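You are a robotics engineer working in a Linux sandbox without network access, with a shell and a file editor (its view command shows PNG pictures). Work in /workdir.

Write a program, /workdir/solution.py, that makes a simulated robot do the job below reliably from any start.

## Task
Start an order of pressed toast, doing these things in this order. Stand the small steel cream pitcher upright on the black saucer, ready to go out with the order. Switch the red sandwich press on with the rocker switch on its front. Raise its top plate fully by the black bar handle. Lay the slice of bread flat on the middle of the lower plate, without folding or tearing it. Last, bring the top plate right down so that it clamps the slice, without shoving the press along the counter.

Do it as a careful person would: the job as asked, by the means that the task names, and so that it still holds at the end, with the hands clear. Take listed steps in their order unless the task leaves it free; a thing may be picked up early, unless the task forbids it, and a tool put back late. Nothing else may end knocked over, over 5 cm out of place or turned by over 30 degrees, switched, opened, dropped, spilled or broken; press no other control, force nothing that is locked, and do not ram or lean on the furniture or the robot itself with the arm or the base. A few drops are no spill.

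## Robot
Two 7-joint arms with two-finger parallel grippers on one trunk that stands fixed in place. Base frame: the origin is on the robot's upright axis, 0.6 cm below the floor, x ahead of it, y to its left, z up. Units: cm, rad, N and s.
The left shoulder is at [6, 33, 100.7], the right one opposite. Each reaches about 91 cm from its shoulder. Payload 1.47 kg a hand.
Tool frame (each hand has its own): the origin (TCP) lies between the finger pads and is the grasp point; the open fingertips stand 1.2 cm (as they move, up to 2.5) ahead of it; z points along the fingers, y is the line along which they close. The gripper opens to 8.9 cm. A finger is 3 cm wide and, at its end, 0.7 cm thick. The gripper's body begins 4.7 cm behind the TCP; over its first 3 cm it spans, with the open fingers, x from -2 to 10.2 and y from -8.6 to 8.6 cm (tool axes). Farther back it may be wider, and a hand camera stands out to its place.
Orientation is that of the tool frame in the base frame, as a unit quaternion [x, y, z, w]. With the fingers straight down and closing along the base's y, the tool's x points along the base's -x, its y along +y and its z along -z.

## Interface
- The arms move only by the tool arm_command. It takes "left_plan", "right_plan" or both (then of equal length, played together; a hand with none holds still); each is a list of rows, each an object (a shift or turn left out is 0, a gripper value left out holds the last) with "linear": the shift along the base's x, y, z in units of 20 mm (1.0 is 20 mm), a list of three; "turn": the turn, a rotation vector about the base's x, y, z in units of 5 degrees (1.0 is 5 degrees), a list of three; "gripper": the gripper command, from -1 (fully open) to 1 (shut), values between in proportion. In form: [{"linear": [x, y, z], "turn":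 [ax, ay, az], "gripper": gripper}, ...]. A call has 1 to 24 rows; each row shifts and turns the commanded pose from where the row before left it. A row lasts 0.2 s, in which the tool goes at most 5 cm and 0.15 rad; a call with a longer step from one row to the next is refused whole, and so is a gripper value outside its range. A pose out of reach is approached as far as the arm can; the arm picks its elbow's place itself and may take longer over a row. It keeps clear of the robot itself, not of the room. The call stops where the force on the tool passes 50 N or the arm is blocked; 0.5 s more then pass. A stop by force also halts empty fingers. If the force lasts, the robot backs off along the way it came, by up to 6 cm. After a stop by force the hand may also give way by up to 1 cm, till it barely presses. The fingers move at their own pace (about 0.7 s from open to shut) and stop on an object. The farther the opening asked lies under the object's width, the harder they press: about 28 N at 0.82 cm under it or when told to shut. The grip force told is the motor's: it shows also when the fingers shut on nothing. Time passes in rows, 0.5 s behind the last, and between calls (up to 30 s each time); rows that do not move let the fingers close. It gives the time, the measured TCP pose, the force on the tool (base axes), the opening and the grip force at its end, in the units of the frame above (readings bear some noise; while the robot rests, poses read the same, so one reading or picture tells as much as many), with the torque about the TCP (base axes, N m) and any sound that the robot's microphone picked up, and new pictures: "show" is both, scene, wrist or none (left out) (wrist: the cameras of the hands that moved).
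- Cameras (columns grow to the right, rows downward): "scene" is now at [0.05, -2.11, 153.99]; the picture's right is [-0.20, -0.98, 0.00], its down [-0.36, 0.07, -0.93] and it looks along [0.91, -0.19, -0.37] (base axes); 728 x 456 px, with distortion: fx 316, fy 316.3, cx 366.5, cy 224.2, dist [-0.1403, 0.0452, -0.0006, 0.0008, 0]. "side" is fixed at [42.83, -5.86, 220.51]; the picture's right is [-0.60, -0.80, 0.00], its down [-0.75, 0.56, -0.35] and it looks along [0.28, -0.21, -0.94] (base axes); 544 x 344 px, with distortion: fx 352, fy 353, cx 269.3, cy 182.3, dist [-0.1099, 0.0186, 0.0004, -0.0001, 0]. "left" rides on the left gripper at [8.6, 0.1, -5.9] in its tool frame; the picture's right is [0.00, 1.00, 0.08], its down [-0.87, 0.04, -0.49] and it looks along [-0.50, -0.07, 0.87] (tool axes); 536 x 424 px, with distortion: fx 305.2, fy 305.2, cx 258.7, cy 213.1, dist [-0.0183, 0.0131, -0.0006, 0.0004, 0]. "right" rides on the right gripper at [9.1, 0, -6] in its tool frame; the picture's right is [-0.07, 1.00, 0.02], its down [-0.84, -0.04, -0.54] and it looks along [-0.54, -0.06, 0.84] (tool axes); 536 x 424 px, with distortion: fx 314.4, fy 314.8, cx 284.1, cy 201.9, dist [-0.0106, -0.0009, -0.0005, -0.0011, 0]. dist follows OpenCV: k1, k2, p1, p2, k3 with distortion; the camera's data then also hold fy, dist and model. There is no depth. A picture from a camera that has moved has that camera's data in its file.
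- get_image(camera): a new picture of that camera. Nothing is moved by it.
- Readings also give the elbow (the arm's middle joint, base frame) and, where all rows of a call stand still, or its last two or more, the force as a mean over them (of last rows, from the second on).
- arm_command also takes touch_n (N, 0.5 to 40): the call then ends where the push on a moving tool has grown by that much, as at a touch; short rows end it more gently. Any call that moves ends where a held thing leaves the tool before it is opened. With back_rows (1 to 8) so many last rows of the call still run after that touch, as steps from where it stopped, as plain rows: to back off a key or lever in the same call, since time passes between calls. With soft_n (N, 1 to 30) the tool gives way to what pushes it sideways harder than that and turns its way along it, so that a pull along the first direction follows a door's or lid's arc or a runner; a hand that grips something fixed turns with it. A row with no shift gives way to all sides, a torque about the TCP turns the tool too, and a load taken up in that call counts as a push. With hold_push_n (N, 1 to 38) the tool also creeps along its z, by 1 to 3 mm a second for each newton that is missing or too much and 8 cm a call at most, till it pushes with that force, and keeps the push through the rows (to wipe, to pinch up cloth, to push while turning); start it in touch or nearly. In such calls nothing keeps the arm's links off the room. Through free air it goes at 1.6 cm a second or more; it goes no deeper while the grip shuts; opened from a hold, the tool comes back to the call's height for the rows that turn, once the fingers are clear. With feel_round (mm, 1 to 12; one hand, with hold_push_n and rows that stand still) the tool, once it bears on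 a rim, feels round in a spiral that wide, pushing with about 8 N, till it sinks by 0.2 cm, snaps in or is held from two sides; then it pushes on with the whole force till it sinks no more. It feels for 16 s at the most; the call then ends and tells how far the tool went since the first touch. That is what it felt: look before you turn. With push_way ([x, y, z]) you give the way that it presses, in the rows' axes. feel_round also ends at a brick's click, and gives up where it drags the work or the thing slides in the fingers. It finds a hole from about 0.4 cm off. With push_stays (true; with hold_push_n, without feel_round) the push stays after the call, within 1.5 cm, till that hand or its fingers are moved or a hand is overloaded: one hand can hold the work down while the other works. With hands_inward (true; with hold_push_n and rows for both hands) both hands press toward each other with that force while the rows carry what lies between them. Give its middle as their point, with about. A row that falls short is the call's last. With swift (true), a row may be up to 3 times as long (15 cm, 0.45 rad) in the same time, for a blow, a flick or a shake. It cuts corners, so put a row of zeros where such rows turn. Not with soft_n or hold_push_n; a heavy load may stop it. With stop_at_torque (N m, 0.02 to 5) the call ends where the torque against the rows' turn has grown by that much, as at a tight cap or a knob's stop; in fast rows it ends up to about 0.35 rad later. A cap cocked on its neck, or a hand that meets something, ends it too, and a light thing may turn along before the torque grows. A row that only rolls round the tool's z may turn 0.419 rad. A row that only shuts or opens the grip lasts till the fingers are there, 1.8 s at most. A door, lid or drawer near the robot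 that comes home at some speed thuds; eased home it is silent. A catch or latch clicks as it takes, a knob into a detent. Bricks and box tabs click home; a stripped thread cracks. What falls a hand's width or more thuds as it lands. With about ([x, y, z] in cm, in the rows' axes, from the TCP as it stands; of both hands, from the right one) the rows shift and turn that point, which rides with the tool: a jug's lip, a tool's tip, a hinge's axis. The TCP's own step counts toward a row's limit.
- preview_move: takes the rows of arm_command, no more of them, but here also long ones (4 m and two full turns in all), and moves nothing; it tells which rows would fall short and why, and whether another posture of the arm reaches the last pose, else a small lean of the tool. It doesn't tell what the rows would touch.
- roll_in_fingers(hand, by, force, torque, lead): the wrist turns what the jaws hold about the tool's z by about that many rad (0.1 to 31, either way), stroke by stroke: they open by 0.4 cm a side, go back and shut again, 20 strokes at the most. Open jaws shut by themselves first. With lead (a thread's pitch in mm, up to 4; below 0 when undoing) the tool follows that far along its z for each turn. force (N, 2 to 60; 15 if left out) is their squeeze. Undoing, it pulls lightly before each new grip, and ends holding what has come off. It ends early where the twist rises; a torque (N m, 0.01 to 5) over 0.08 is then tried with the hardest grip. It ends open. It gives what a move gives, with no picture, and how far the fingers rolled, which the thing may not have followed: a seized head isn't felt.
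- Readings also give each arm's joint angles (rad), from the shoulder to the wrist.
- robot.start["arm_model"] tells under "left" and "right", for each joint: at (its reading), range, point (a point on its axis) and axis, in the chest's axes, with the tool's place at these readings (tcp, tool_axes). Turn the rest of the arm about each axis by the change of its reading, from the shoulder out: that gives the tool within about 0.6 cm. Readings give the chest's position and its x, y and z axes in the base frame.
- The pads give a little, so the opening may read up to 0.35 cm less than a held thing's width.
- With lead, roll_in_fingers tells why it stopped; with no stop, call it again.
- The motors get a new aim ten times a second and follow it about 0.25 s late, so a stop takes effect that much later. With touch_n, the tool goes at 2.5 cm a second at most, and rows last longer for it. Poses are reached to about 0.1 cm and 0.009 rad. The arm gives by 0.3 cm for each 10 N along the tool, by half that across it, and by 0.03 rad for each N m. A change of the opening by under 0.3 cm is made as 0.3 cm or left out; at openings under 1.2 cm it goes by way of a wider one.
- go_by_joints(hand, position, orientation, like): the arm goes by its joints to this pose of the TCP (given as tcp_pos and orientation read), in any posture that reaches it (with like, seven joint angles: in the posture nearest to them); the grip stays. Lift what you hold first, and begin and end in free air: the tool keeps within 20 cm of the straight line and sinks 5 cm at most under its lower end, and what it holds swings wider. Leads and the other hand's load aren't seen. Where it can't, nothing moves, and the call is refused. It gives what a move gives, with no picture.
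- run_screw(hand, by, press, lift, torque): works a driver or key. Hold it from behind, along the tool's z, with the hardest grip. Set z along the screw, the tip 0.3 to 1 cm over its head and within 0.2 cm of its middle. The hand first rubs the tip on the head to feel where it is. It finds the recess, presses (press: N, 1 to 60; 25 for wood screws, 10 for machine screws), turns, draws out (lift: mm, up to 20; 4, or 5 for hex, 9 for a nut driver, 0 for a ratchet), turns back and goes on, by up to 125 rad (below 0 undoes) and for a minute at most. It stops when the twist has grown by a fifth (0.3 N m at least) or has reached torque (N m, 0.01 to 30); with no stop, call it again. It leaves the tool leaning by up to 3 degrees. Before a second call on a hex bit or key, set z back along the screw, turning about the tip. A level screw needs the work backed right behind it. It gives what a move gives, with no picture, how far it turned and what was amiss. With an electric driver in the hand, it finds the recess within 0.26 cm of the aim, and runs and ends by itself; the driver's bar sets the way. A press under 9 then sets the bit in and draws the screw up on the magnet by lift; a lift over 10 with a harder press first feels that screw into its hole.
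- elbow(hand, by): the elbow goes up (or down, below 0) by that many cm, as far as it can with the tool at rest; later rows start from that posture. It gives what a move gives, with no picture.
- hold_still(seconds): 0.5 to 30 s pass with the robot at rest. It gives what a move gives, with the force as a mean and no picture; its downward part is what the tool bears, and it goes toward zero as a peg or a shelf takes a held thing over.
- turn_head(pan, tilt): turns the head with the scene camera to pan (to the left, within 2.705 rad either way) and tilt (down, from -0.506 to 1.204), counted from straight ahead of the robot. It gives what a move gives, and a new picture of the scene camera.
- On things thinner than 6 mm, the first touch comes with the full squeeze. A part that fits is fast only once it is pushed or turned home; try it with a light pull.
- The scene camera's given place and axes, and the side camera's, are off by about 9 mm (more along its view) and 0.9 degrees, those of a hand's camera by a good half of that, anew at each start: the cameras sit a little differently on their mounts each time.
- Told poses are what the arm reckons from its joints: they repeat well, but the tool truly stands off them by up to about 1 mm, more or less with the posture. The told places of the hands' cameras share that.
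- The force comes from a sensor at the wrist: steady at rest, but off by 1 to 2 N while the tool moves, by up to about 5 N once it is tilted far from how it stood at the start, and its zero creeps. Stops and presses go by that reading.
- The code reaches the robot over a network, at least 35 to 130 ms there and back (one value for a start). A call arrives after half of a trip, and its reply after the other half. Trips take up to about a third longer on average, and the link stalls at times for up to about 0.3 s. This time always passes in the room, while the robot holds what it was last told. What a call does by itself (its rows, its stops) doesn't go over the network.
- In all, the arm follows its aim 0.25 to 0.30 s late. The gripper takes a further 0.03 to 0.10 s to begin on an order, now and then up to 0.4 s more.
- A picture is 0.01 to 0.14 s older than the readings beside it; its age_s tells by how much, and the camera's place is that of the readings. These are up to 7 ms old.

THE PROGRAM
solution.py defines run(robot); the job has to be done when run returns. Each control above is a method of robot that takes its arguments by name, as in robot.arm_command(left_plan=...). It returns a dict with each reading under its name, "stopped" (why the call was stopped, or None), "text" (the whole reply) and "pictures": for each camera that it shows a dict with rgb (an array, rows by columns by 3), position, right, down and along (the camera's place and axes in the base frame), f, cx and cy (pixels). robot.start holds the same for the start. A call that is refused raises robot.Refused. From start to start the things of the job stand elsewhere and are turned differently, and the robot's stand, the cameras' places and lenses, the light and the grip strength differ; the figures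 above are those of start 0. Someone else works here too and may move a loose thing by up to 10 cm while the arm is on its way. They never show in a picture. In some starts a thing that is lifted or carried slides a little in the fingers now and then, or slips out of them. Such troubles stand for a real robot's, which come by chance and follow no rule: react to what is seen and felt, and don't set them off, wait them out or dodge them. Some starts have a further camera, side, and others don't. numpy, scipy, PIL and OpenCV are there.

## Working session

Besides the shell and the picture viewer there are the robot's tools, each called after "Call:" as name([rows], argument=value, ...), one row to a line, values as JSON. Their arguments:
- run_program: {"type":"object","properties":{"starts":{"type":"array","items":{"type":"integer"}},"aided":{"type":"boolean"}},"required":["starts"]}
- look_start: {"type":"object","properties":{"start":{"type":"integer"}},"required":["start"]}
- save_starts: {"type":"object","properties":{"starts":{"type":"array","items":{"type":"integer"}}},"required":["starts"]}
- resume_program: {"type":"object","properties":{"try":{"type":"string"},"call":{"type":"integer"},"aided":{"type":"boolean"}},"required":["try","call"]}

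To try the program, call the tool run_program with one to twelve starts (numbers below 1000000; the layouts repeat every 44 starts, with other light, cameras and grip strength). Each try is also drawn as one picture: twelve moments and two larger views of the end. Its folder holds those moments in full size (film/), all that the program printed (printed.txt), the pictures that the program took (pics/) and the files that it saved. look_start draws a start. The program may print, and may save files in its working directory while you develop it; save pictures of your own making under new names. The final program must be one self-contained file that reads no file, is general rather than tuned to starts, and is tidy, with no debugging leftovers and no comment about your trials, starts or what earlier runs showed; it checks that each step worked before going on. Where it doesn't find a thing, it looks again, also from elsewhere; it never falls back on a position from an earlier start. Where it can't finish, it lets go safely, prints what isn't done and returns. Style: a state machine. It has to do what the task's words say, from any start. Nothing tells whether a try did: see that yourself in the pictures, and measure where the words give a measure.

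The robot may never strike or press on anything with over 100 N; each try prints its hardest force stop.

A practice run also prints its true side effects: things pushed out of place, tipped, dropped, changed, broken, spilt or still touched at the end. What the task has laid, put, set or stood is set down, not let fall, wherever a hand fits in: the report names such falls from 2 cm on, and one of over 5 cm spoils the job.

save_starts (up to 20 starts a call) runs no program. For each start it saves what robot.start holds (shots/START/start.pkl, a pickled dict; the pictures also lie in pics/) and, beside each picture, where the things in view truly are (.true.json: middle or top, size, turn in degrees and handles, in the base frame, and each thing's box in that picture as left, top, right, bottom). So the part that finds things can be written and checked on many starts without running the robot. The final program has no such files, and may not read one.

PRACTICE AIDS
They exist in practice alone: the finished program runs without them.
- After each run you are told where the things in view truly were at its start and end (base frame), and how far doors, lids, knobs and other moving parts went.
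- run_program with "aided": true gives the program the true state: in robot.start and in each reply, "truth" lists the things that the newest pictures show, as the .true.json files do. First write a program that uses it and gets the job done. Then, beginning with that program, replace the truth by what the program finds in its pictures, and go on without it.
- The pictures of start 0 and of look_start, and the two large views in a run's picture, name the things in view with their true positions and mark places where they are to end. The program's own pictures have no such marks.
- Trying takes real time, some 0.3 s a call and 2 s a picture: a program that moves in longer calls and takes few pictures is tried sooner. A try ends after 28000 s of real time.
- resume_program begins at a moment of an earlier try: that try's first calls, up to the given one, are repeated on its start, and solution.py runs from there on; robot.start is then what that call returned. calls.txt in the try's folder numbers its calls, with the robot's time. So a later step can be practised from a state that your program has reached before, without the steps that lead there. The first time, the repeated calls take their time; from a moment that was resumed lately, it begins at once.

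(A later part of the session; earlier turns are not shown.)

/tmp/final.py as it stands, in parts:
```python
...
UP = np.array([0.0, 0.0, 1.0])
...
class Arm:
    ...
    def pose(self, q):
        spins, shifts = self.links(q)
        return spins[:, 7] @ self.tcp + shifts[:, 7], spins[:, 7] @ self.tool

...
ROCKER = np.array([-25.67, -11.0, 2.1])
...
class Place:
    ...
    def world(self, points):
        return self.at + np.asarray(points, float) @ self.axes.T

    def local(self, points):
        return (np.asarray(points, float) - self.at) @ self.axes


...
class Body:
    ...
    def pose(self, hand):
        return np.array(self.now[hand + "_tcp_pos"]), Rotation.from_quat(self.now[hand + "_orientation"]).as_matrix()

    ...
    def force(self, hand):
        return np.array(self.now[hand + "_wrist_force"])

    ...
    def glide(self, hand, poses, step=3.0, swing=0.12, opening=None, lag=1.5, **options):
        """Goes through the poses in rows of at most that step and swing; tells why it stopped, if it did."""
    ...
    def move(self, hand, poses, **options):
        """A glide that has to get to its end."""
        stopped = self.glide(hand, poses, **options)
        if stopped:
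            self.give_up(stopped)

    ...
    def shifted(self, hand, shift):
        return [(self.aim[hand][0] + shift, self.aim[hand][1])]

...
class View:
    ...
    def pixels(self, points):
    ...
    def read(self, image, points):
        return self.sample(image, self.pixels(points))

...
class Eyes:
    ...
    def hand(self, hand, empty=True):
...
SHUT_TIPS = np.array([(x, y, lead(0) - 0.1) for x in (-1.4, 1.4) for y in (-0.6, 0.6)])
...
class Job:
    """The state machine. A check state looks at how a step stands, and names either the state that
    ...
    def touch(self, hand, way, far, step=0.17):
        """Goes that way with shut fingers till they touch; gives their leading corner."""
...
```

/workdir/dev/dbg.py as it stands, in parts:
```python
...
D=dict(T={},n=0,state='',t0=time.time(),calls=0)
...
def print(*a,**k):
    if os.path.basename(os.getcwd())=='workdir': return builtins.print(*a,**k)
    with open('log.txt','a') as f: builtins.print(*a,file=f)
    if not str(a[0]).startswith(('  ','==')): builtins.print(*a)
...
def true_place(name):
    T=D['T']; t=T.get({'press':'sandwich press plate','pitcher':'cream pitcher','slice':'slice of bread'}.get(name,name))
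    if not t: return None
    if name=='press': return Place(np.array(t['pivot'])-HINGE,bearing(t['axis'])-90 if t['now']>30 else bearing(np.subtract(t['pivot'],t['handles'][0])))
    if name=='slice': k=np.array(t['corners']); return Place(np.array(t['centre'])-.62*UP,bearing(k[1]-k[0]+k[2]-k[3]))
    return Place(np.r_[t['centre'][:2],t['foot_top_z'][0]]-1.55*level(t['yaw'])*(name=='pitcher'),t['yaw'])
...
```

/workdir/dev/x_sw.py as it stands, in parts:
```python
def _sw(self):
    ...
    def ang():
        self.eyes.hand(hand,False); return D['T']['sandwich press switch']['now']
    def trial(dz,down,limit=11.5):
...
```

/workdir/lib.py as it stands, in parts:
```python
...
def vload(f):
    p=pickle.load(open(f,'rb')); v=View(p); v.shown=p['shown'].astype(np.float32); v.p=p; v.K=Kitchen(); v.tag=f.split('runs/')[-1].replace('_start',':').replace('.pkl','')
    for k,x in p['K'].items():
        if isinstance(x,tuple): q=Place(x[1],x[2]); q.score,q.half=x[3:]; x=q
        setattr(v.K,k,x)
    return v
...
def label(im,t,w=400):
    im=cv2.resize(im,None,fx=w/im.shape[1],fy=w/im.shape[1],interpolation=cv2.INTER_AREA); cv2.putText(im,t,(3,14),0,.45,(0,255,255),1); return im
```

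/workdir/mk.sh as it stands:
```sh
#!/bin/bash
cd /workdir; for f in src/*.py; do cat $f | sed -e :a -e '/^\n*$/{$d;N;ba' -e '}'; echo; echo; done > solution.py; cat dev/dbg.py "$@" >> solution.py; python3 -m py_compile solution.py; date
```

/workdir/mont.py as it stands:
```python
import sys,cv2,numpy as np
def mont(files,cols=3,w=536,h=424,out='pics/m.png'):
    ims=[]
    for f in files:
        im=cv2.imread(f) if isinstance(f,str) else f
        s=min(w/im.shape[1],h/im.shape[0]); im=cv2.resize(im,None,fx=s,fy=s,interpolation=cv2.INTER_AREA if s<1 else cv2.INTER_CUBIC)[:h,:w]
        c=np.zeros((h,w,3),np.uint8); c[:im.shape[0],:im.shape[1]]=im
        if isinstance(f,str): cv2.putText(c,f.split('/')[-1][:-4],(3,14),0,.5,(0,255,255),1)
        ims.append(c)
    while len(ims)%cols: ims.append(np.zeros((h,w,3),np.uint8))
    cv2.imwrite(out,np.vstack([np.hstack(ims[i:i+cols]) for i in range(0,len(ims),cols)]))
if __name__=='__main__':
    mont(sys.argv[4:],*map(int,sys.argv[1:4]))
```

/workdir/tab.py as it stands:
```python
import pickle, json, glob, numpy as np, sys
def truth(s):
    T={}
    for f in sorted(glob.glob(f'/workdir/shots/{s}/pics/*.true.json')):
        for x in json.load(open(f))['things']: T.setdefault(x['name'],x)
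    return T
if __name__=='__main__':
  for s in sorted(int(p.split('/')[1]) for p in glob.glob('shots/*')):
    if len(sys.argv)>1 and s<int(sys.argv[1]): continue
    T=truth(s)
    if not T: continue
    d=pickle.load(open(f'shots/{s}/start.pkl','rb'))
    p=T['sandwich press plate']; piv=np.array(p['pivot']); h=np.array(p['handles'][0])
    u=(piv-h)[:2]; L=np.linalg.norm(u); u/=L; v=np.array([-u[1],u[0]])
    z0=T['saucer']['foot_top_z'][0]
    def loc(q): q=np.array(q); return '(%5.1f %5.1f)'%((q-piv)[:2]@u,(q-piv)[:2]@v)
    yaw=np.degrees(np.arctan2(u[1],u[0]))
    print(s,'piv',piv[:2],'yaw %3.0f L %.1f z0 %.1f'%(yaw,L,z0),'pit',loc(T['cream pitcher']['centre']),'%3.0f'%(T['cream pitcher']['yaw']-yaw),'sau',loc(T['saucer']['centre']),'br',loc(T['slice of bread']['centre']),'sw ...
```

View /workdir/runs/055_start335/film.png

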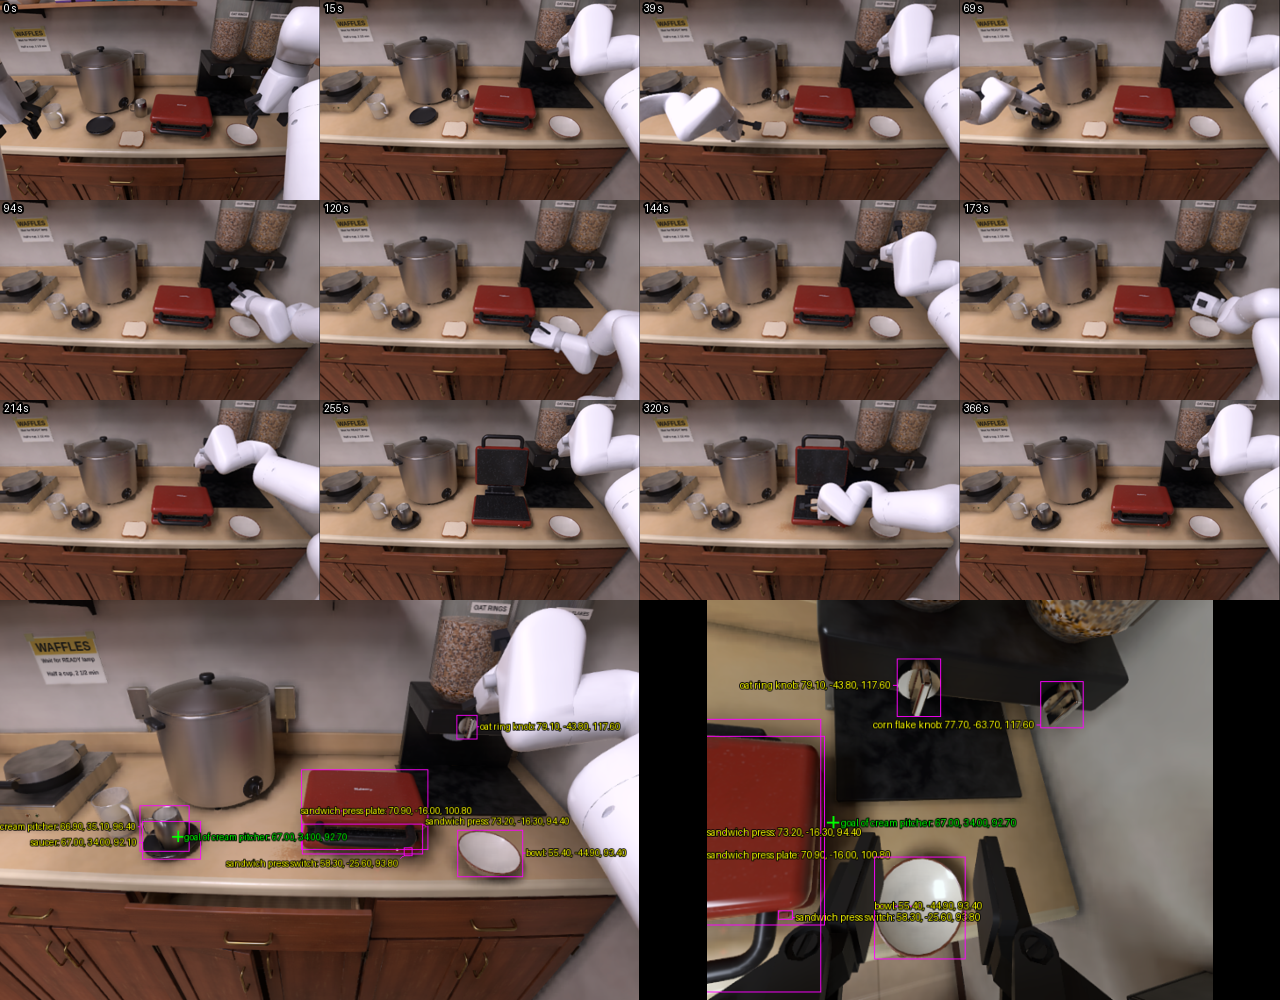

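```bash
cd /workdir && cat sw.sh; for r in 055 054 049; do ./sw.sh $r | cut -c1-200; done
```

```text
#!/bin/bash
for d in runs/$1*; do awk -v d=$(basename $d) '/^== switch_on/{on++} /^== check_raised/{on=9} on==1&&/chose.*\(.*,.*,.*\)/{split($0,a,"["); s=$3 a[2]} on==1&&/pushed/{n++; last=$0} on==1&&/lamp/{l=$2} on==1&&/click/{c++} END{print d,n,c,l,s,last}' $d/log.txt; done | tr -s ' '
055_start308 1 1 205.96857 2.15(30, 10, -30)] pushed 0.2 [-1.3 -0.11 0.1 ] [ 1.13 -0.03 -0.2 ]
055_start310 2 1 212.2658 2.45(50, 15, -30)] pushed 0.4 [-6.46 0.51 2.4 ] [ 1.02 -0.14 -0.25]
055_start315 1 30.427715 7.95(40, 35, -45)] 
055_start316 1 1 201.66454 3.18(50, 20, -30)] pushed 0.2 [-5.1 0.53 1.7 ] [ 0.94 -0.09 -0.12]
055_start318 2 1 195.3984 5.27(40, 30, -45)] pushed 0.4 [-5.29 0.74 2.5 ] [ 1.04 -0.04 -0.32]
055_start321 2 1 206.76868 2.11(40, 15, -30)] pushed 0.4 [-4.12 0.48 1.8 ] [ 1.07 -0.09 -0.32]
055_start325 1 1 215.2175 4.21(-30, 5, 30)] pushed 0.2 [-2.01 -0.09 -0.2 ] [ 1. 0.02 -0.17]
055_start332 1 1 200.49121 9.85(30, 35, -60)] pushed 0.2 [ 1.66 -0.9 -1.1 ] [ 1.15 -0.07 -0.24]
055_start333 1 204.97745 3.16(20, 10, -45)] 
055_start335 11 1 206.87994 3.73(50, 20, -30)] pushed 0.6 [-13.73 -0.7 5.4 ] [ 2.05 -0.06 -0.39]
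055_start336 2 1 188.30891 3.99(40, 20, -45)] pushed 0.4 [-3.81 -0.8 -0.2 ] [ 1.32 -0.05 -0.46]
055_start338 2 1 208.58957 2.26(30, 10, -30)] pushed 0.4 [-4.32 1.19 2.4 ] [ 1.11 -0.02 -0.46]
054_start229 1 1 210.16931 5.09(30, 20, -45)] pushed 0.2 [-1.28 0.83 0.4 ] [ 0.85 -0.07 -0.2 ]
054_start235 1 1 219.6212 4.35(30, 20, -45)] pushed 0.2 [-0.17 0.97 -0.4 ] [ 1.15 -0.1 -0.25]
054_start236 1 183.44154 3.98(50, 20, -30)] 
054_start240 2 1 210.81665 3.31(40, 20, -45)] pushed 0.4 [-0.55 0.77 -1.2 ] [ 1.34 -0.07 -0.4 ]
054_start241 2 1 181.96806 4.02(50, 25, -45)] pushed 0.4 [-3.65 -0.54 2.4 ] [ 1.51 0.01 -0.28]
054_start242 2 1 215.59921 4.76(30, 20, -45)] pushed 0.4 [-5.66 -0.05 1.2 ] [ 1.18 -0.07 -0.29]
054_start243 1 1 206.10924 3.22(50, 20, -30)] pushed 0.2 [-4.34 0.01 2. ] [ 1.09 -0.05 -0.15]
054_start246 1 1 194.7106 3.74(30, 20, -45)] pushed 0.2 [-0.93 1.34 0.7 ] [ 1.15 -0.01 -0.23]
054_start249 1 1 204.82779 3.27(40, 20, -45)] pushed 0.2 [-1.52 -0.32 0.7 ] [ 0.86 0.01 -0.21]
054_start273 1 1 218.24567 5.2(30, 20, -45)] pushed 0.2 [-3.48 -3.24 -1.9 ] [ 1.45 0.17 -0.19]
054_start275 1 1 166.89383 4.18(50, 20, -30)] pushed 0.2 [-3.31 -0.92 1.2 ] [ 1.04 0.05 -0.16]
054_start279 2 1 203.7449 4.44(30, 20, -45)] pushed 0.4 [-4.09 -0.88 2. ] [ 0.86 0.05 -0.36]
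049_start182 10 1 210.47128 5.93(40, 30, -60)] pushed 0.4 [-4.94 -1.35 2.3 ] [ 1.73 0.06 -0.23]
049_start221 2 1 179.17073 3.62(50, 20, -30)] pushed 0.4 [-8.06 1.15 3.4 ] [ 0.96 -0.06 -0.24]
049_start223 2 1 210.25627 5.36(30, 20, -45)] pushed 0.4 [-5.25 -0.27 2.1 ] [ 0.93 -0.01 -0.25]
049_start224 2 1 214.99406 2.74(30, 15, -45)] pushed 0.4 [-1.97 0.32 2.8 ] [ 1.18 0.06 -0.34]
049_start225 2 1 199.99489 3.34(50, 20, -30)] pushed 0.4 [-8.98 -1.32 3.4 ] [ 1.17 -0.05 -0.21]
049_start229 1 1 213.43802 5.01(40, 15, -30)] pushed 0.2 [-1.53 1.38 0.8 ] [ 0.87 -0.09 -0.13]
049_start232 1 1 199.33992 2.7(50, 20, -45)] pushed 0.2 [ 0.67 -3.01 -0.1 ] [ 1.14 -0.03 -0.19]
049_start234 2 1 195.96286 6.0(30, 20, -45)] pushed 0.4 [-4.49 0.29 1.9 ] [ 1.01 -0.05 -0.38]
049_start235 1 1 221.66614 4.35(30, 20, -45)] pushed 0.2 [ 0.33 0.94 -0.4 ] [ 1.11 -0.04 -0.2 ]
049_start236 3.77(50, 20, -30)] 
049_start238 2 1 208.38351 2.92(50, 20, -30)] pushed 0.4 [-13.07 0.56 5.3 ] [ 1.21 0.02 -0.22]
049_start63 1 1 187.04659 6.23(30, 20, -45)] pushed 0.2 [-1.43 -0.67 0.4 ] [ 0.59 -0.04 -0.2 ]
```

```bash
cd /workdir && for d in runs/03[789]* runs/04* runs/05*; do n=$(grep -c "   lamp" $d/log.txt 2>/dev/null); if [ "${n:-0}" -gt 1 ]; then echo "#### $d $(grep 'ROCKER =' $d/solution.py) $(grep 'for higher' $d/solution.py)"; sed -n '/^== switch_on/,/^== check_raised/p' $d/log.txt | grep "pushed\|lamp\|click\|chose.*(.*,.*,\|found press\|felt" | tr -s ' ' | cut -c1-90; grep felt $d/log.txt; fi; done | tail -90
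```

```text
   felt 90.6156196047395 -0.1407191674472159 [-0.27 42.14 -0.85]
#### runs/046_start178 ROCKER = np.array([-25.67, -11.0, 2.1])         for higher in (0, -0.2, 0.25, None):
 found press <[ 83.36 -17.82 91.51] -21.7> 0.77 err [ 0.06 -0.02 0.06] 0.0
 chose left 2.26 [(50, 15, -30)] [ 1.72 1.13 -0.89 1.08 -0.54 1.35 2.35]
 lamp 11.249893 0.0
 heard: click 53
 pushed 0.2 [ 0.21 0.3 -0.3 ] [ 1.09 -0.02 -0.21]
 lamp 202.45818 0.0
   felt 91.51245723719424 -0.004878166849508148 [ 0.08 50.15 -0.81]
#### runs/046_start189 ROCKER = np.array([-25.67, -11.0, 2.1])         for higher in (0, -0.2, 0.25, None):
 found press <[ 82.35 -15.18 90.83] -13.7> 0.58 err [-0.25 -0.18 0.08] -0.2
 chose left 2.22 [(40, 15, -30)] [ 1.29 0.97 0.04 1.03 -1.28 1.65 2.56]
 lamp 7.5085297 0.0
 pushed 0.2 [-6.04 0.28 3.8 ] [ 1.25 0.03 -0.02]
 heard: click 48
 pushed 0.4 [-7.59 0.31 3.4 ] [ 1.42 0.01 -0.31]
 lamp 180.6181 0.0
   felt 90.83077094663291 0.17317062522855053 [-0.12 53.   -1.12]
#### runs/047_start138 ROCKER = np.array([-25.67, -11.0, 2.1])         for higher in (0, -0.2, 0.25):
 found press <[66.23 -7.13 90.72] 5.5> 0.67 err [-0.27 -0.13 -0.03] -0.2
 chose right 5.42 [(60, 25, -30)] [-0.58 -0.59 0.01 2.84 1.15 1.41 -2.77]
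 pushed 0.2 [-1.92 -0.12 0.9 ] [ 1.34 -0.04 -0.17]
 pushed 0.4 [-3.38 -1.68 -0.2 ] [ 1.49 -0.04 -0.41]
 pushed 0.6 [-3.06 -1.51 2.3 ] [ 1.74 -0.04 -0.55]
 pushed 0.8 [-3.31 -1.99 2.1 ] [ 1.93 -0.06 -0.69]
 lamp 4.6223907 0.0
 found press <[66.58 -6.5 90.72] 7.2> 0.70 err [-0.22 -0.1 -0.03] -0.1
 chose right 5.57 [(40, 30, -45)] [-0.98 -0.32 0.27 2.9 -1.79 -1.19 -0.19]
 pushed 0.2 [-1.36 -0.43 0.4 ] [ 1.22 0.02 -0.14]
 heard: click 69
 pushed 0.4 [-3.13 -1.62 1.8 ] [ 1.43 0.01 -0.27]
 lamp 183.81686 0.0
   felt 90.72196929600152 0.17633619113678378 [ 0.19 29.22 -0.84]
#### runs/048_start182 ROCKER = np.array([-25.67, -11.0, 2.1])         for higher in (0, -0.2, 0.25):
 found press <[66.68 -7.24 90.66] 5.2> 0.69 err [ 0.18 -0.24 -0.09] -0.5
 chose right 5.86 [(60, 25, -30)] [-0.57 -0.58 0.01 2.84 1.16 1.39 -2.77]
 pushed 0.2 [-2.61 0.04 0.8 ] [ 0.99 -0.06 -0.19]
 pushed 0.4 [-5.35 -0.32 1.3 ] [ 1.13 -0.1 -0.36]
 pushed 0.6 [-4.33 -1.21 2.3 ] [ 1.39 -0.07 -0.51]
 pushed 0.8 [-5.04 -1.35 2.7 ] [ 1.57 -0.04 -0.7 ]
 lamp 5.512596 0.0
 pushed 0.2 [-5.54 -0.2 1.6 ] [ 1.66 -0.04 -0.18]
 pushed 0.4 [-4.78 -1.77 2.8 ] [ 1.86 -0.11 -0.28]
 pushed 0.6 [-5.03 -1.15 2.8 ] [ 2.12 -0.1 -0.47]
 pushed 0.8 [-5.2 -0.83 2.5 ] [ 2.26 -0.1 -0.66]
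 lamp 6.7267227 0.0
 found press <[67.34 -5.99 90.66] 8.4> 0.65 err [ 0.24 -0.19 -0.09] -0.5
 chose right 5.38 [(50, 20, -30)] [-0.76 -0.62 0.17 2.93 1.34 1.45 -2.84]
 pushed 0.2 [-1.91 0.08 -0.1 ] [ 0.97 -0.14 -0.23]
 heard: click 78
 pushed 0.4 [-5.2 -0.95 1.3 ] [ 1.04 -0.13 -0.3 ]
 lamp 205.78651 0.0
   felt 90.66459298068963 -0.1684830870101024 [-0.25 29.13 -0.78]
#### runs/049_start182 ROCKER = np.array([-25.67, -11.0, 2.1])         for higher in (0, -0.2, 0.25):
 found press <[66.65 -7.21 90.69] 5.2> 0.76 err [ 0.15 -0.21 -0.06] -0.5
 chose right 5.93 [(40, 30, -60)] [-0.97 -0.36 0.24 2.96 -1.78 -1.18 -0.46]
 pushed 0.2 [-1.23 -0.29 -0.5 ] [ 0.98 0.08 -0.28]
 pushed 0.4 [-2.21 0. -0.4 ] [ 1.13 0.08 -0.42]
 pushed 0.6 [-3.69 0.24 -0.5 ] [ 1.34 0.08 -0.63]
 pushed 0.8 [-4.26 -0.41 2.8 ] [ 1.53 0.05 -0.74]
 lamp 4.4216156 0.0
 pushed 0.2 [-1.61 -0.05 -0.1 ] [ 1.33 0.11 -0.23]
 pushed 0.4 [-2.62 -0.06 0.1 ] [ 1.52 0.07 -0.48]
 pushed 0.6 [-5.34 -0.21 3.1 ] [ 1.64 0.04 -0.55]
 pushed 0.8 [-4.76 -1.57 3.2 ] [ 1.89 0. -0.76]
 lamp 8.766743 0.0
 pushed 0.2 [-4.26 0.59 2.3 ] [1.54 0.04 0.01]
 heard: click 66
 pushed 0.4 [-4.94 -1.35 2.3 ] [ 1.73 0.06 -0.23]
 lamp 210.47128 0.0
   felt 90.69364239509783 -0.10495428951340102 [-0.22 29.18 -0.83]
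#### runs/055_start335 ROCKER = np.array([-25.67, -11.0, 2.1])         for higher in (0, -0.2, 0.25):
 found press <[ 83.74 -20.38 91.1 ] -11.3> 0.76 err [ 0.14 -0.28 -0.05] -0.2
 chose right 3.73 [(50, 20, -30)] [-0.15 0.17 -0.43 2.65 -1.36 -1.2 -0.16]
 pushed 0.2 [-5.47 -0.69 2.2 ] [ 0.92 -0.08 -0.1 ]
 pushed 0.4 [-3.08 0.1 0.1 ] [ 1.18 -0.09 -0.38]
 pushed 0.6 [-4.77 -0.14 0.6 ] [ 1.31 -0.06 -0.54]
 pushed 0.8 [-4.55 -0.2 0.5 ] [ 1.53 -0.07 -0.78]
 lamp 10.249447 0.0
 pushed 0.2 [-3.92 1.26 -0.1 ] [ 1.46 0.01 -0.11]
 pushed 0.4 [-4.75 0.28 -0.1 ] [ 1.65 -0.01 -0.28]
 pushed 0.6 [-4.24 0.28 -0.1 ] [ 1.89 -0.07 -0.46]
 pushed 0.8 [-5.51 -0.49 0.4 ] [ 2.04 -0.05 -0.73]
 lamp 5.438286 0.0
 pushed 0.2 [-4.84 1.28 0.9 ] [ 1.96 -0.04 -0.11]
 pushed 0.4 [-7.98 0.65 4.2 ] [ 2.06 -0.04 -0.13]
 heard: click 70
 pushed 0.6 [-13.73 -0.7 5.4 ] [ 2.05 -0.06 -0.39]
 lamp 206.87994 0.0
   felt 91.09728820763016 -0.016453260563793037 [-0.93 53.35 -1.11]
```

```bash
cd /workdir && cat dev/dbg.py; cat t15.py; cat ed.py; ls runs/055_start335 | tr '\n' ' '; sed -n 36,52p runs/055_start335/calls.txt | cut -c1-150
```

```text
import time, pickle, os
np.set_printoptions(precision=2,suppress=True,linewidth=170)
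D=dict(T={},n=0,state='',t0=time.time(),calls=0)
Place.__repr__=lambda p:'<%s %.1f>'%(p.at.round(2),p.yaw)
_call=Body.call
import builtins
def print(*a,**k):
    if os.path.basename(os.getcwd())=='workdir': return builtins.print(*a,**k)
    with open('log.txt','a') as f: builtins.print(*a,file=f)
    if not str(a[0]).startswith(('  ','==')): builtins.print(*a)
def _c(s,control,**k):
    r=_call(s,control,**k); D['calls']+=1
    for x in r.get('truth') or []: D['T'][x['name']]=x
    if r.get('stopped'): print('   stopped:',r['stopped'].replace('the force on the tool changed by as much as was asked; the commanded pose now lies on','TOUCH#').split('#')[0][:160],[s.force(h) for h in HANDS if h+'_plan' in k])
    if 'left the tool' in (r.get('stopped') or ''): peek(D['job'],[h for h in HANDS if h+'_plan' in k][0],'lost')
    for l in r['text'].split('\n'):
        if 'sound' in l.lower() or 'hear' in l.lower(): print('   ',l[:100],D['calls'])
    return r
Body.call=_c
def keep(view,cam,body):
    D['n']+=1
    pickle.dump(dict(position=view.at,right=view.axes[0],down=view.axes[1],along=view.axes[2],f=view.focal[0],fy=view.focal[1],cx=view.centre[0],cy=view.centre[1],dist=view.distortion,rgb=view.rgb.astype(np.uint8),shown=view.shown>0,truth=dict(D['T']),
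        pose=body.pose(cam) if cam in HANDS else None,opening=body.opening(cam) if cam in HANDS else None,K=plain(D['job'].kitchen)),open('v%02d_%s_%s.pkl'%(D['n'],D['state'],cam),'wb'))
def plain(o): return {k:(('P',v.at,v.yaw,v.score,v.half) if isinstance(v,Place) else v) for k,v in vars(o).items() if k not in('body','robot','arms','now','eyes','kitchen','visits','aim')}
def unplain(o,d):
    for k,v in d.items():
        if isinstance(v,tuple) and isinstance(v[0],str) and v[0]=='P': p=Place(v[1],v[2]); p.score,p.half=v[3:]; v=p
        setattr(o,k,v)
def true_place(name):
    T=D['T']; t=T.get({'press':'sandwich press plate','pitcher':'cream pitcher','slice':'slice of bread'}.get(name,name))
    if not t: return None
    if name=='press': return Place(np.array(t['pivot'])-HINGE,bearing(t['axis'])-90 if t['now']>30 else bearing(np.subtract(t['pivot'],t['handles'][0])))
    if name=='slice': k=np.array(t['corners']); return Place(np.array(t['centre'])-.62*UP,bearing(k[1]-k[0]+k[2]-k[3]))
    return Place(np.r_[t['centre'][:2],t['foot_top_z'][0]]-1.55*level(t['yaw'])*(name=='pitcher'),t['yaw'])
def found(name,p):
    t=true_place(name); print('   found',name,p,'%.2f'%p.score,p.half if p.half is not None else '','err %s %.1f'%(p.at-t.at,wrap(p.yaw-t.yaw,90 if name=='slice' else 360)*(name in('slice','press','pitcher'))) if t else '')
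_found=found
def found(name,p):
    _found(name,p); t=true_place(name)
    if FIX and t and name in('pitcher','saucer') and D['state'] in('check_pitcher','move_pitcher') and (apart(t,p)>.9 or p.score<.36 or name=='pitcher' and abs(wrap(p.yaw-t.yaw))>15): p.__init__(t.at,t.yaw); p.score=.9; print('   FIXED')
FIX=os.path.exists('/workdir/FIX')
def troubled(): D['tr']=D.get('tr',0)+1; return D['tr']>=4
def entered(job,state):
    D['state']=state.__name__; D['job']=job
    print('==',state.__name__,'call',D['calls'],'t',job.body.now['t'],'real',round(time.time()-D['t0']),flush=True)
    pickle.dump(dict(state=state.__name__,calls=D['calls'],T=D['T'],parts=[plain(o) for o in(job,job.body,job.eyes,job.kitchen)],start={k:job.body.now[k] for k in job.body.now if k not in('pictures','truth')}),open('s%03d.pkl'%D['calls'],'wb'))
def peek(job,hand,tag):
    if tag in('under','over','arc'): return
    s=D['state']; D['state']=tag; job.eyes.hand(hand,False); D['state']=s; b=job.body; t=D['T'].get('slice of bread'); p,R=b.pose(hand)
    if tag!='arc': print('   ',tag,'w',b.opening(hand),'g',b.now[hand+'_grip_force'],'F',b.force(hand),((np.array(t['centre'])-p)@R,job.kitchen.counter.local(t['centre'])) if t else '')
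def extra(job,hand,poses): pass
def resumed(job):
    if 'R' not in D: return None
    R=D['R']; D['calls']=R['calls']; D['T']=R['T']
    for o,d in zip((job,job.body,job.eyes,job.kitchen),R['parts']): unplain(o,d)
    return getattr(job,R['state'])
_run=run
def run(robot):
    for x in robot.start.get('truth') or []: D['T'][x['name']]=x
    if robot.start['t']>1:
        D['R']=pickle.load(open('/workdir/resume.pkl','rb')); robot.start={**D['R']['start'],**robot.start}
    _run(robot)
from lib import *
fs=sum([sorted(glob.glob(a)) for a in sys.argv[1:]],[])
mont([label(pickle.load(open(f,'rb'))['rgb'][:,:,::-1].copy(),f[5:-4].replace('_start',':'),400) for f in fs],3,400,316)
def rep(f,a,b,n=1):
    f='/workdir/'+(f if '.' in f else __import__('glob').glob('/workdir/src/'+f+'_*')[0][9:]); s=open(f).read()
    assert s.count(a)>=1 and (n==0 or s.count(a)==n),(f,s.count(a),a[:60]); open(f,'w').write(s.replace(a,b))
def cut(f,a,z,b):
    """replace from a up to (not including) z"""
    f='/workdir/'+(f if '.' in f else __import__('glob').glob('/workdir/src/'+f+'_*')[0][9:]); s=open(f).read()
    assert s.count(a)==1,(f,s.count(a),a); i=s.index(a); j=s.index(z,i+len(a)) if z else len(s); open(f,'w').write(s[:i]+b+s[j:])
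calls.txt film film.png log.txt pics printed.txt s000.pkl s005.pkl s008.pkl s016.pkl s019.pkl s032.pkl s036.pkl s073.pkl s087.pkl s113.pkl s127.pkl s143.pkl s149.pkl s151.pkl s160.pkl s183.pkl s186.pkl s200.pkl solution.py v01_survey_scene.pkl v02_align_scene.pkl v03_align_left.pkl v04_check_pitcher_left.pkl v05_move_pitcher_left.pkl v06_move_pitcher_left.pkl v07_check_pitcher_left.pkl v08_switch_on_left.pkl v09_switch_on_right.pkl v10_switch_on_right.pkl v11_switch_on_right.pkl v12_check_raised_scene.pkl v13_check_raised_left.pkl v14_check_raised_right.pkl v15_check_raised_scene.pkl v16_check_raised_left.pkl v17_check_raised_right.pkl v18_check_raised_scene.pkl v19_check_raised_left.pkl v20_check_slice_left.pkl v21_slide_to_edge_left.pkl v22_slide_to_edge_left.pkl v23_lay_slice_right.pkl v24_shut_right.pkl v25_up_right.pkl v26_check_slice_right.pkl v27_check_lowered_scene.pkl 36 76.6 s get_image
37 78.8 s go_by_joints
38 81.3 s go_by_joints
39 81.4 s get_image
40 85.3 s go_by_joints
41 87.1 s go_by_joints
42 88.9 s go_by_joints
43 90.4 s arm_command
44 92.0 s go_by_joints
45 93.8 s go_by_joints
46 95.2 s go_by_joints
47 96.5 s arm_command
48 100.2 s arm_command
49 103.2 s arm_command
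50 104.3 s arm_command
51 105.4 s arm_command
52 106.5 s arm_command
```

```bash
cd /workdir && cp runs/055_start335/s036.pkl resume.pkl && cat > dev/x_rock.py <<'E'
def push_rocker(self, hand, position, axes):
    body, inward = self.body, self.kitchen.press.axes[:, 0]
    P=self.kitchen.press
    def rep(tag):
        s=D['state']; D['state']=tag; self.eyes.hand(hand,False); D['state']=s
        sw=D['T'].get('sandwich press switch',{}); tp=true_place('press')
        p,R=body.pose(hand); tips=p+SHUT_TIPS@R.T
        print('   ',tag,'F',body.force(hand)@P.axes,'M',np.array(body.now[hand+'_wrist_torque'])@P.axes,'tip',tp.local(tips[(tips@inward).argmax()]),'press',P.local(tp.at),round(tp.yaw-P.yaw,2),sw.get('now'),tp.local(sw.get('pivot',UP)))
    body.move(hand, [(position, axes)], step=0.5, touch_n=5); rep('near')
    self.touch(hand, inward, 1.9, 0.1); rep('touch')
    for k in range(4):
        body.glide(hand, body.shifted(hand, 0.2 * (inward - UP)), step=0.15); rep('p%d'%k)
    raise SystemExit
Job.push_rocker=push_rocker
_r2=run
def run(robot):
    try: _r2(robot)
    except SystemExit: pass
E
./mk.sh dev/x_rock.py
```

```text
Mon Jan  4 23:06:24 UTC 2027
```

Call:
resume_program(try="055_start335", call=36, aided=true)

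```text
start 335: the program ran to its end; ended at 108 s after 24 calls; force stops 0; side effects: none; picture: runs/056_start335/film.png
truly, at the start (base frame, cm): cream pitcher middle [80.1, 5.5, 95.5], turned 97.0 degrees; saucer middle [70.2, 25.6, 92.1], turned 150.0 degrees; sandwich press switch middle [56.6, -26.0, 94.0], turned to -7.0 degrees (shut -7.0, open 7.0); sandwich press plate middle [69.8, -17.4, 100.4], turned to -0.0 degrees (shut 0.0, open 100.0); slice of bread middle [59.8, 8.1, 91.7]; sugar pourer middle [31.4, -62.2, 141.0], turned -177.0 degrees; sugar pourer middle [22.9, -61.7, 141.0], turned 141.0 degrees; sugar pourer middle [40.3, -63.0, 141.0], turned -158.0 degrees; grape bin lid middle [34.3, -70.4, 117.6], turned to -0.0 degrees (shut 0.0, open 85.0); sugar pourer middle [13.8, -61.0, 141.0], turned 170.0 degrees; berry bin lid middle [23.1, -69.6, 117.6], turned to -0.0 degrees (shut 0.0, open 85.0); sugar pourer lid middle [22.9, -61.6, 146.9], turned to -0.0 degrees (shut 0.0, open 100.0); bowl middle [55.4, -44.9, 93.4], turned 160.0 degrees; sugar pourer lid middle [13.8, -61.0, 146.9], turned to -0.0 degrees (shut 0.0, open 100.0); sugar pourer middle [5.4, -60.3, 141.0], turned 172.0 degrees; sugar pourer middle [31.0, -71.7, 141.0], turned -175.0 degrees
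truly, at the end (base frame, cm): cream pitcher middle [66.9, 35.1, 96.4], turned 97.0 degrees; saucer middle [67.0, 34.0, 92.1], turned 151.0 degrees; sandwich press switch middle [57.0, -26.2, 94.0], turned to -6.9 degrees (shut -7.0, open 7.0); sandwich press plate middle [70.1, -17.3, 100.4], turned to -0.0 degrees (shut 0.0, open 100.0); slice of bread middle [59.8, 8.1, 91.7]; bowl middle [55.4, -44.9, 93.4], turned 160.0 degrees; sandwich press middle [72.4, -17.7, 94.5], turned -100.0 degrees; cereal drawer middle [64.6, -49.3, 75.7], slid to 0.0 (shut 0.0, open 34.0); oat ring knob middle [79.1, -43.8, 117.6], turned to 0.0 degrees (shut 0.0, open 300.0)
truly, parts that move: sandwich press switch turns from -7 (shut) to 7 (open) degrees: -7 at the start, -7 to -6.1 on the way, -6.9 at the end; sandwich press plate turns from 0 (shut) to 100 (open) degrees: -0 at the start, -0 to -0 on the way, -0 at the end; grape bin lid turns from 0 (shut) to 85 (open) degrees: -0 at the start, -0 to -0 on the way, -0 at the end; berry bin lid turns from 0 (shut) to 85 (open) degrees: -0 at the start, -0 to -0 on the way, -0 at the end; sugar pourer lid turns from 0 (shut) to 100 (open) degrees: -0 at the start, -0 to -0 on the way, -0 at the end; sugar pourer lid turns from 0 (shut) to 100 (open) degrees: -0 at the start, -0 to -0 on the way, -0 at the end; oat ring knob turns from 0 (shut) to 300 (open) degrees: 0 at the start, 0 to 0 on the way, 0 at the end; sugar pourer lid turns from 0 (shut) to 100 (open) degrees: -0 at the start, -0 to -0 on the way, -0 at the end
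```

```bash
cd /workdir && cat runs/056_start335/log.txt | tr -s ' ' | cut -c1-190; python3 - <<'E'
from lib import *
ims=[]
for f in sorted(glob.glob('runs/056_start335/v*'))[1:]:
    v=vload(f); c=v.pixels(v.K.press.world(ROCKER)[None])[0].astype(int)
    im=(255*(v.rgb[:,:,::-1]/255)**.55).astype(np.uint8)
    x0,y0=np.clip(c[0]-110,0,536-220),np.clip(c[1]-90,0,424-174)
    ims.append(label(im[y0:y0+174,x0:x0+220].copy(),f[-18:-4],400))
mont(ims,3,400,316)
E
```

```text
== switch_on call 36 t 76.6 real 116
 chose left 0.29 [(-15, 70)] [-1.33 -0.46 1.84 1.4 0.26 0.89 0.28]
 fingers left [-0.47 -0.26 0.83] 0.9
 found press <[ 83.77 -20.39 91.1 ] -11.3> 0.76 err [ 0.17 -0.29 -0.05] -0.2
 chose right 3.73 [(50, 20, -30)] [-0.15 0.17 -0.43 2.65 -1.36 -1.2 -0.16]
 fingers right [-0.19 0.06 0.67] 0.83
 near F [-0.8 0.45 -0.8 ] M [ 0.04 -0.09 -0.15] tip [-26.5 -11.22 2.05] press [-0.22 0.25 0.05] 0.21 -7.0 [-25.24 -11.08 2.85]
 stopped: stopped in row 11 (right hand): TOUCH [array([-2. , 1. , -0.5])]
 touch F [-2.16 0.59 -0.5 ] M [ 0.02 -0.08 -0.2 ] tip [-25.68 -11.25 2.04] press [-0.22 0.25 0.05] 0.21 -6.8 [-25.24 -11.08 2.85]
 p0 F [-5.26 -0.24 1.8 ] M [ 0.06 -0.11 -0.2 ] tip [-25.62 -11.26 1.95] press [-0.22 0.25 0.05] 0.21 -6.1 [-25.24 -11.08 2.75]
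 p1 F [-3.45 -0.08 0.1 ] M [ 0. -0.02 -0.13] tip [-25.61 -11.25 1.67] press [-0.06 0.48 0.05] 0.8 -6.5 [-25.22 -10.99 2.85]
 p2 F [-4.47 -0.08 0.4 ] M [ 0.03 -0.05 -0.16] tip [-25.62 -11.14 1.5 ] press [0.01 0.6 0.05] 1.18 -6.3 [-25.35 -11.04 2.85]
 p3 F [-4.04 0.82 0.3 ] M [ 0.03 -0.05 -0.13] tip [-25.55 -11.18 1.31] press [0.09 0.72 0.05] 1.4 -6.3 [-25.28 -11.02 2.85]
```

View /workdir/pics/m.png

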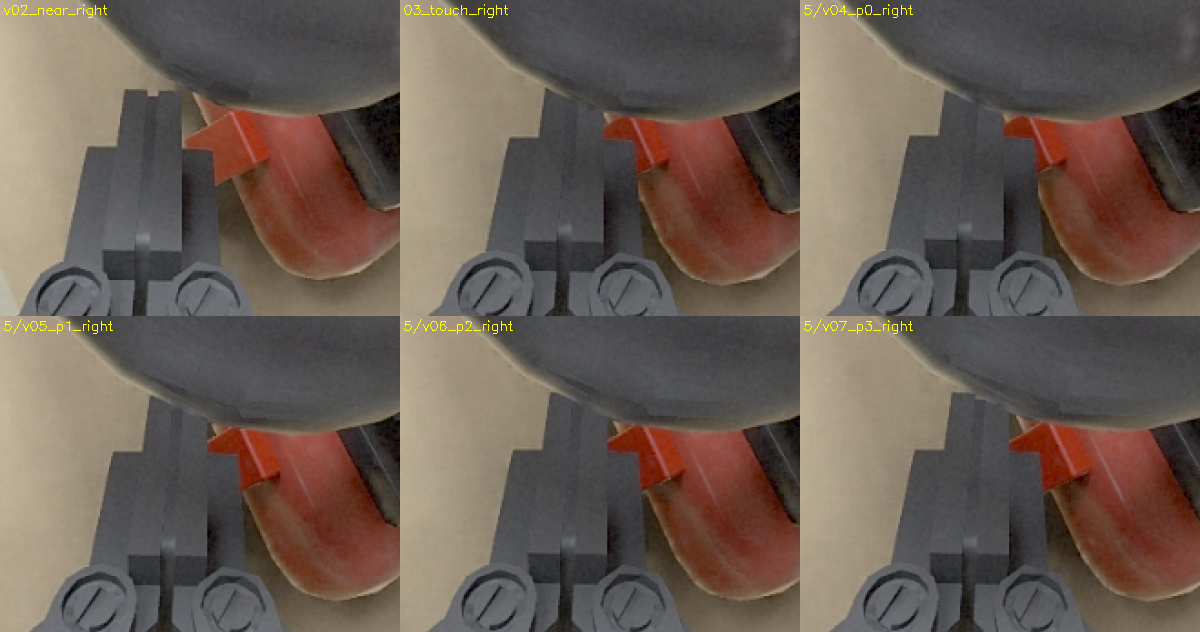

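```bash
cd /workdir && sed -i "s/    for k in range(4):/    for k in range(4):\n        if k and D['T']['sandwich press switch']['now']>0: break/" dev/x_rock.py && echo "ROCKER[2]=2.22" > dev/x_z.py && ./mk.sh dev/x_rock.py dev/x_z.py
```

```text
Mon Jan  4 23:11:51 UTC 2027
```

Call:
resume_program(try="055_start335", call=36, aided=true)

```text
start 335: the program ran to its end; ended at 105 s after 21 calls; force stops 0; side effects: none; picture: runs/057_start335/film.png
truly, at the start (base frame, cm): cream pitcher middle [80.1, 5.5, 95.5], turned 97.0 degrees; saucer middle [70.2, 25.6, 92.1], turned 150.0 degrees; sandwich press switch middle [56.6, -26.0, 94.0], turned to -7.0 degrees (shut -7.0, open 7.0); sandwich press plate middle [69.8, -17.4, 100.4], turned to -0.0 degrees (shut 0.0, open 100.0); slice of bread middle [59.8, 8.1, 91.7]; sugar pourer middle [31.4, -62.2, 141.0], turned -177.0 degrees; sugar pourer middle [22.9, -61.7, 141.0], turned 141.0 degrees; sugar pourer middle [40.3, -63.0, 141.0], turned -158.0 degrees; grape bin lid middle [34.3, -70.4, 117.6], turned to -0.0 degrees (shut 0.0, open 85.0); sugar pourer middle [13.8, -61.0, 141.0], turned 170.0 degrees; berry bin lid middle [23.1, -69.6, 117.6], turned to -0.0 degrees (shut 0.0, open 85.0); sugar pourer lid middle [22.9, -61.6, 146.9], turned to -0.0 degrees (shut 0.0, open 100.0); bowl middle [55.4, -44.9, 93.4], turned 160.0 degrees; sugar pourer lid middle [13.8, -61.0, 146.9], turned to -0.0 degrees (shut 0.0, open 100.0); sugar pourer middle [5.4, -60.3, 141.0], turned 172.0 degrees; sugar pourer middle [31.0, -71.7, 141.0], turned -175.0 degrees
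truly, at the end (base frame, cm): cream pitcher middle [66.9, 35.1, 96.4], turned 97.0 degrees; saucer middle [67.0, 34.0, 92.1], turned 151.0 degrees; sandwich press switch middle [57.0, -26.2, 94.0], turned to -6.9 degrees (shut -7.0, open 7.0); sandwich press plate middle [70.1, -17.3, 100.4], turned to -0.0 degrees (shut 0.0, open 100.0); slice of bread middle [59.8, 8.1, 91.7]; bowl middle [55.4, -44.9, 93.4], turned 160.0 degrees; oat ring knob middle [79.1, -43.8, 117.6], turned to 0.0 degrees (shut 0.0, open 300.0); sandwich press middle [72.4, -17.7, 94.5], turned -100.0 degrees; sugar pourer middle [40.3, -63.0, 141.0], turned -158.0 degrees; cereal drawer middle [64.6, -49.3, 75.7], slid to 0.0 (shut 0.0, open 34.0); corn flake knob middle [77.7, -63.7, 117.6], turned to 0.0 degrees (shut 0.0, open 300.0); sugar pourer middle [31.4, -62.2, 141.0], turned -177.0 degrees; oat ring hopper lid middle [90.7, -44.6, 152.8], turned 86.0 degrees; grape bin lid middle [34.3, -70.4, 117.6], turned to -0.0 degrees (shut 0.0, open 85.0); sugar pourer middle [22.9, -61.7, 141.0], turned 141.0 degrees; sugar pourer middle [31.0, -71.7, 141.0], turned -175.0 degrees
truly, parts that move: sandwich press switch turns from -7 (shut) to 7 (open) degrees: -7 at the start, -7 to -6.1 on the way, -6.9 at the end; sandwich press plate turns from 0 (shut) to 100 (open) degrees: -0 at the start, -0 to -0 on the way, -0 at the end; grape bin lid turns from 0 (shut) to 85 (open) degrees: -0 at the start, -0 to -0 on the way, -0 at the end; berry bin lid turns from 0 (shut) to 85 (open) degrees: -0 at the start, -0 to -0 on the way, -0 at the end; sugar pourer lid turns from 0 (shut) to 100 (open) degrees: -0 at the start, -0 to -0 on the way, -0 at the end; sugar pourer lid turns from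 0 (shut) to 100 (open) degrees: -0 at the start, -0 to -0 on the way, -0 at the end; oat ring knob turns from 0 (shut) to 300 (open) degrees: 0 at the start, 0 to 0 on the way, 0 at the end; corn flake knob turns from 0 (shut) to 300 (open) degrees: 0 at the start, 0 to 0 on the way, 0 at the end
```

```bash
cd /workdir && tail -n +5 runs/057_start335/log.txt | tr -s ' ' | cut -c1-190
```

```text
 chose left 3.6 [(30, 20, -45)] [-1.39 -1.44 1.71 0.89 0.17 1.21 2.24]
 near F [-0.63 0.59 0.7 ] M [-0.07 0.03 -0.11] tip [-26.45 -11.18 2.18] press [-0.21 0.23 0.05] 0.18 -7.0 [-25.24 -11.08 2.85]
 stopped: stopped in row 10 (left hand): TOUCH [array([-1.5, 0.8, 0.8])]
 touch F [-1.63 0.49 0.8 ] M [-0.07 0.04 -0.12] tip [-25.7 -11.2 2.15] press [-0.21 0.23 0.05] 0.18 -6.8 [-25.24 -11.08 2.85]
 p0 F [-4.12 1.73 2.9 ] M [-0.07 0.08 -0.08] tip [-25.61 -11.2 2.1 ] press [-0.21 0.23 0.05] 0.18 -6.3 [-25.24 -11.08 2.85]
 p1 F [-4.18 0.49 3. ] M [-0.01 -0. -0.07] tip [-25.64 -11.27 2.02] press [-0.15 0.45 0.05] 0.74 -6.1 [-25.21 -11.01 2.75]
 p2 F [-3.41 0.24 1.4 ] M [-0.07 0.02 -0.18] tip [-25.66 -11.24 1.67] press [0.02 0.58 0.05] 1.15 -6.5 [-25.25 -11.02 2.85]
 p3 F [-3.49 0.12 1.3 ] M [-0.03 -0.02 -0.1 ] tip [-25.62 -11.24 1.49] press [0.1 0.7 0.05] 1.37 -6.3 [-25.28 -11.02 2.85]
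```

```bash
cd /workdir && python3 - <<'E'
s=open('dev/x_rock.py').read()
s=s.replace("range(4):","range(12):").replace("0.2 * (inward - UP)), step=0.15","0.05 * (inward - UP)), step=0.15")
open('dev/x_rock2.py','w').write(s)
E
./mk.sh dev/x_rock2.py dev/x_z.py
```

```text
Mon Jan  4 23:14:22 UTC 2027
```

Call:
resume_program(try="055_start335", call=36, aided=true)

```text
start 335: the program ran to its end; ended at 111 s after 37 calls; force stops 0; side effects: none; picture: runs/058_start335/film.png
truly, at the start (base frame, cm): cream pitcher middle [80.1, 5.5, 95.5], turned 97.0 degrees; saucer middle [70.2, 25.6, 92.1], turned 150.0 degrees; sandwich press switch middle [56.6, -26.0, 94.0], turned to -7.0 degrees (shut -7.0, open 7.0); sandwich press plate middle [69.8, -17.4, 100.4], turned to -0.0 degrees (shut 0.0, open 100.0); slice of bread middle [59.8, 8.1, 91.7]; sugar pourer middle [31.4, -62.2, 141.0], turned -177.0 degrees; sugar pourer middle [22.9, -61.7, 141.0], turned 141.0 degrees; sugar pourer middle [40.3, -63.0, 141.0], turned -158.0 degrees; grape bin lid middle [34.3, -70.4, 117.6], turned to -0.0 degrees (shut 0.0, open 85.0); sugar pourer middle [13.8, -61.0, 141.0], turned 170.0 degrees; berry bin lid middle [23.1, -69.6, 117.6], turned to -0.0 degrees (shut 0.0, open 85.0); sugar pourer lid middle [22.9, -61.6, 146.9], turned to -0.0 degrees (shut 0.0, open 100.0); bowl middle [55.4, -44.9, 93.4], turned 160.0 degrees; sugar pourer lid middle [13.8, -61.0, 146.9], turned to -0.0 degrees (shut 0.0, open 100.0); sugar pourer middle [5.4, -60.3, 141.0], turned 172.0 degrees; sugar pourer middle [31.0, -71.7, 141.0], turned -175.0 degrees
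truly, at the end (base frame, cm): cream pitcher middle [66.9, 35.1, 96.4], turned 97.0 degrees; saucer middle [67.0, 34.0, 92.1], turned 151.0 degrees; sandwich press switch middle [56.9, -26.1, 94.0], turned to -7.0 degrees (shut -7.0, open 7.0); sandwich press plate middle [70.0, -17.3, 100.4], turned to -0.0 degrees (shut 0.0, open 100.0); slice of bread middle [59.8, 8.1, 91.7]; bowl middle [55.4, -44.9, 93.4], turned 160.0 degrees; oat ring knob middle [79.1, -43.8, 117.6], turned to 0.0 degrees (shut 0.0, open 300.0); sandwich press middle [72.3, -17.8, 94.5], turned -100.0 degrees; sugar pourer middle [40.3, -63.0, 141.0], turned -158.0 degrees; cereal drawer middle [64.6, -49.3, 75.7], slid to 0.0 (shut 0.0, open 34.0); corn flake knob middle [77.7, -63.7, 117.6], turned to 0.0 degrees (shut 0.0, open 300.0); sugar pourer middle [31.4, -62.2, 141.0], turned -177.0 degrees; oat ring hopper lid middle [90.7, -44.6, 152.8], turned 86.0 degrees; grape bin lid middle [34.3, -70.4, 117.6], turned to -0.0 degrees (shut 0.0, open 85.0); sugar pourer middle [22.9, -61.7, 141.0], turned 141.0 degrees; sugar pourer middle [31.0, -71.7, 141.0], turned -175.0 degrees
truly, parts that move: sandwich press switch turns from -7 (shut) to 7 (open) degrees: -7 at the start, -7 to -6.1 on the way, -7 at the end; sandwich press plate turns from 0 (shut) to 100 (open) degrees: -0 at the start, -0 to -0 on the way, -0 at the end; grape bin lid turns from 0 (shut) to 85 (open) degrees: -0 at the start, -0 to -0 on the way, -0 at the end; berry bin lid turns from 0 (shut) to 85 (open) degrees: -0 at the start, -0 to -0 on the way, -0 at the end; sugar pourer lid turns from 0 (shut) to 100 (open) degrees: -0 at the start, -0 to -0 on the way, -0 at the end; sugar pourer lid turns from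 0 (shut) to 100 (open) degrees: -0 at the start, -0 to -0 on the way, -0 at the end; oat ring knob turns from 0 (shut) to 300 (open) degrees: 0 at the start, 0 to 0 on the way, 0 at the end; corn flake knob turns from 0 (shut) to 300 (open) degrees: 0 at the start, 0 to 0 on the way, 0 at the end
```

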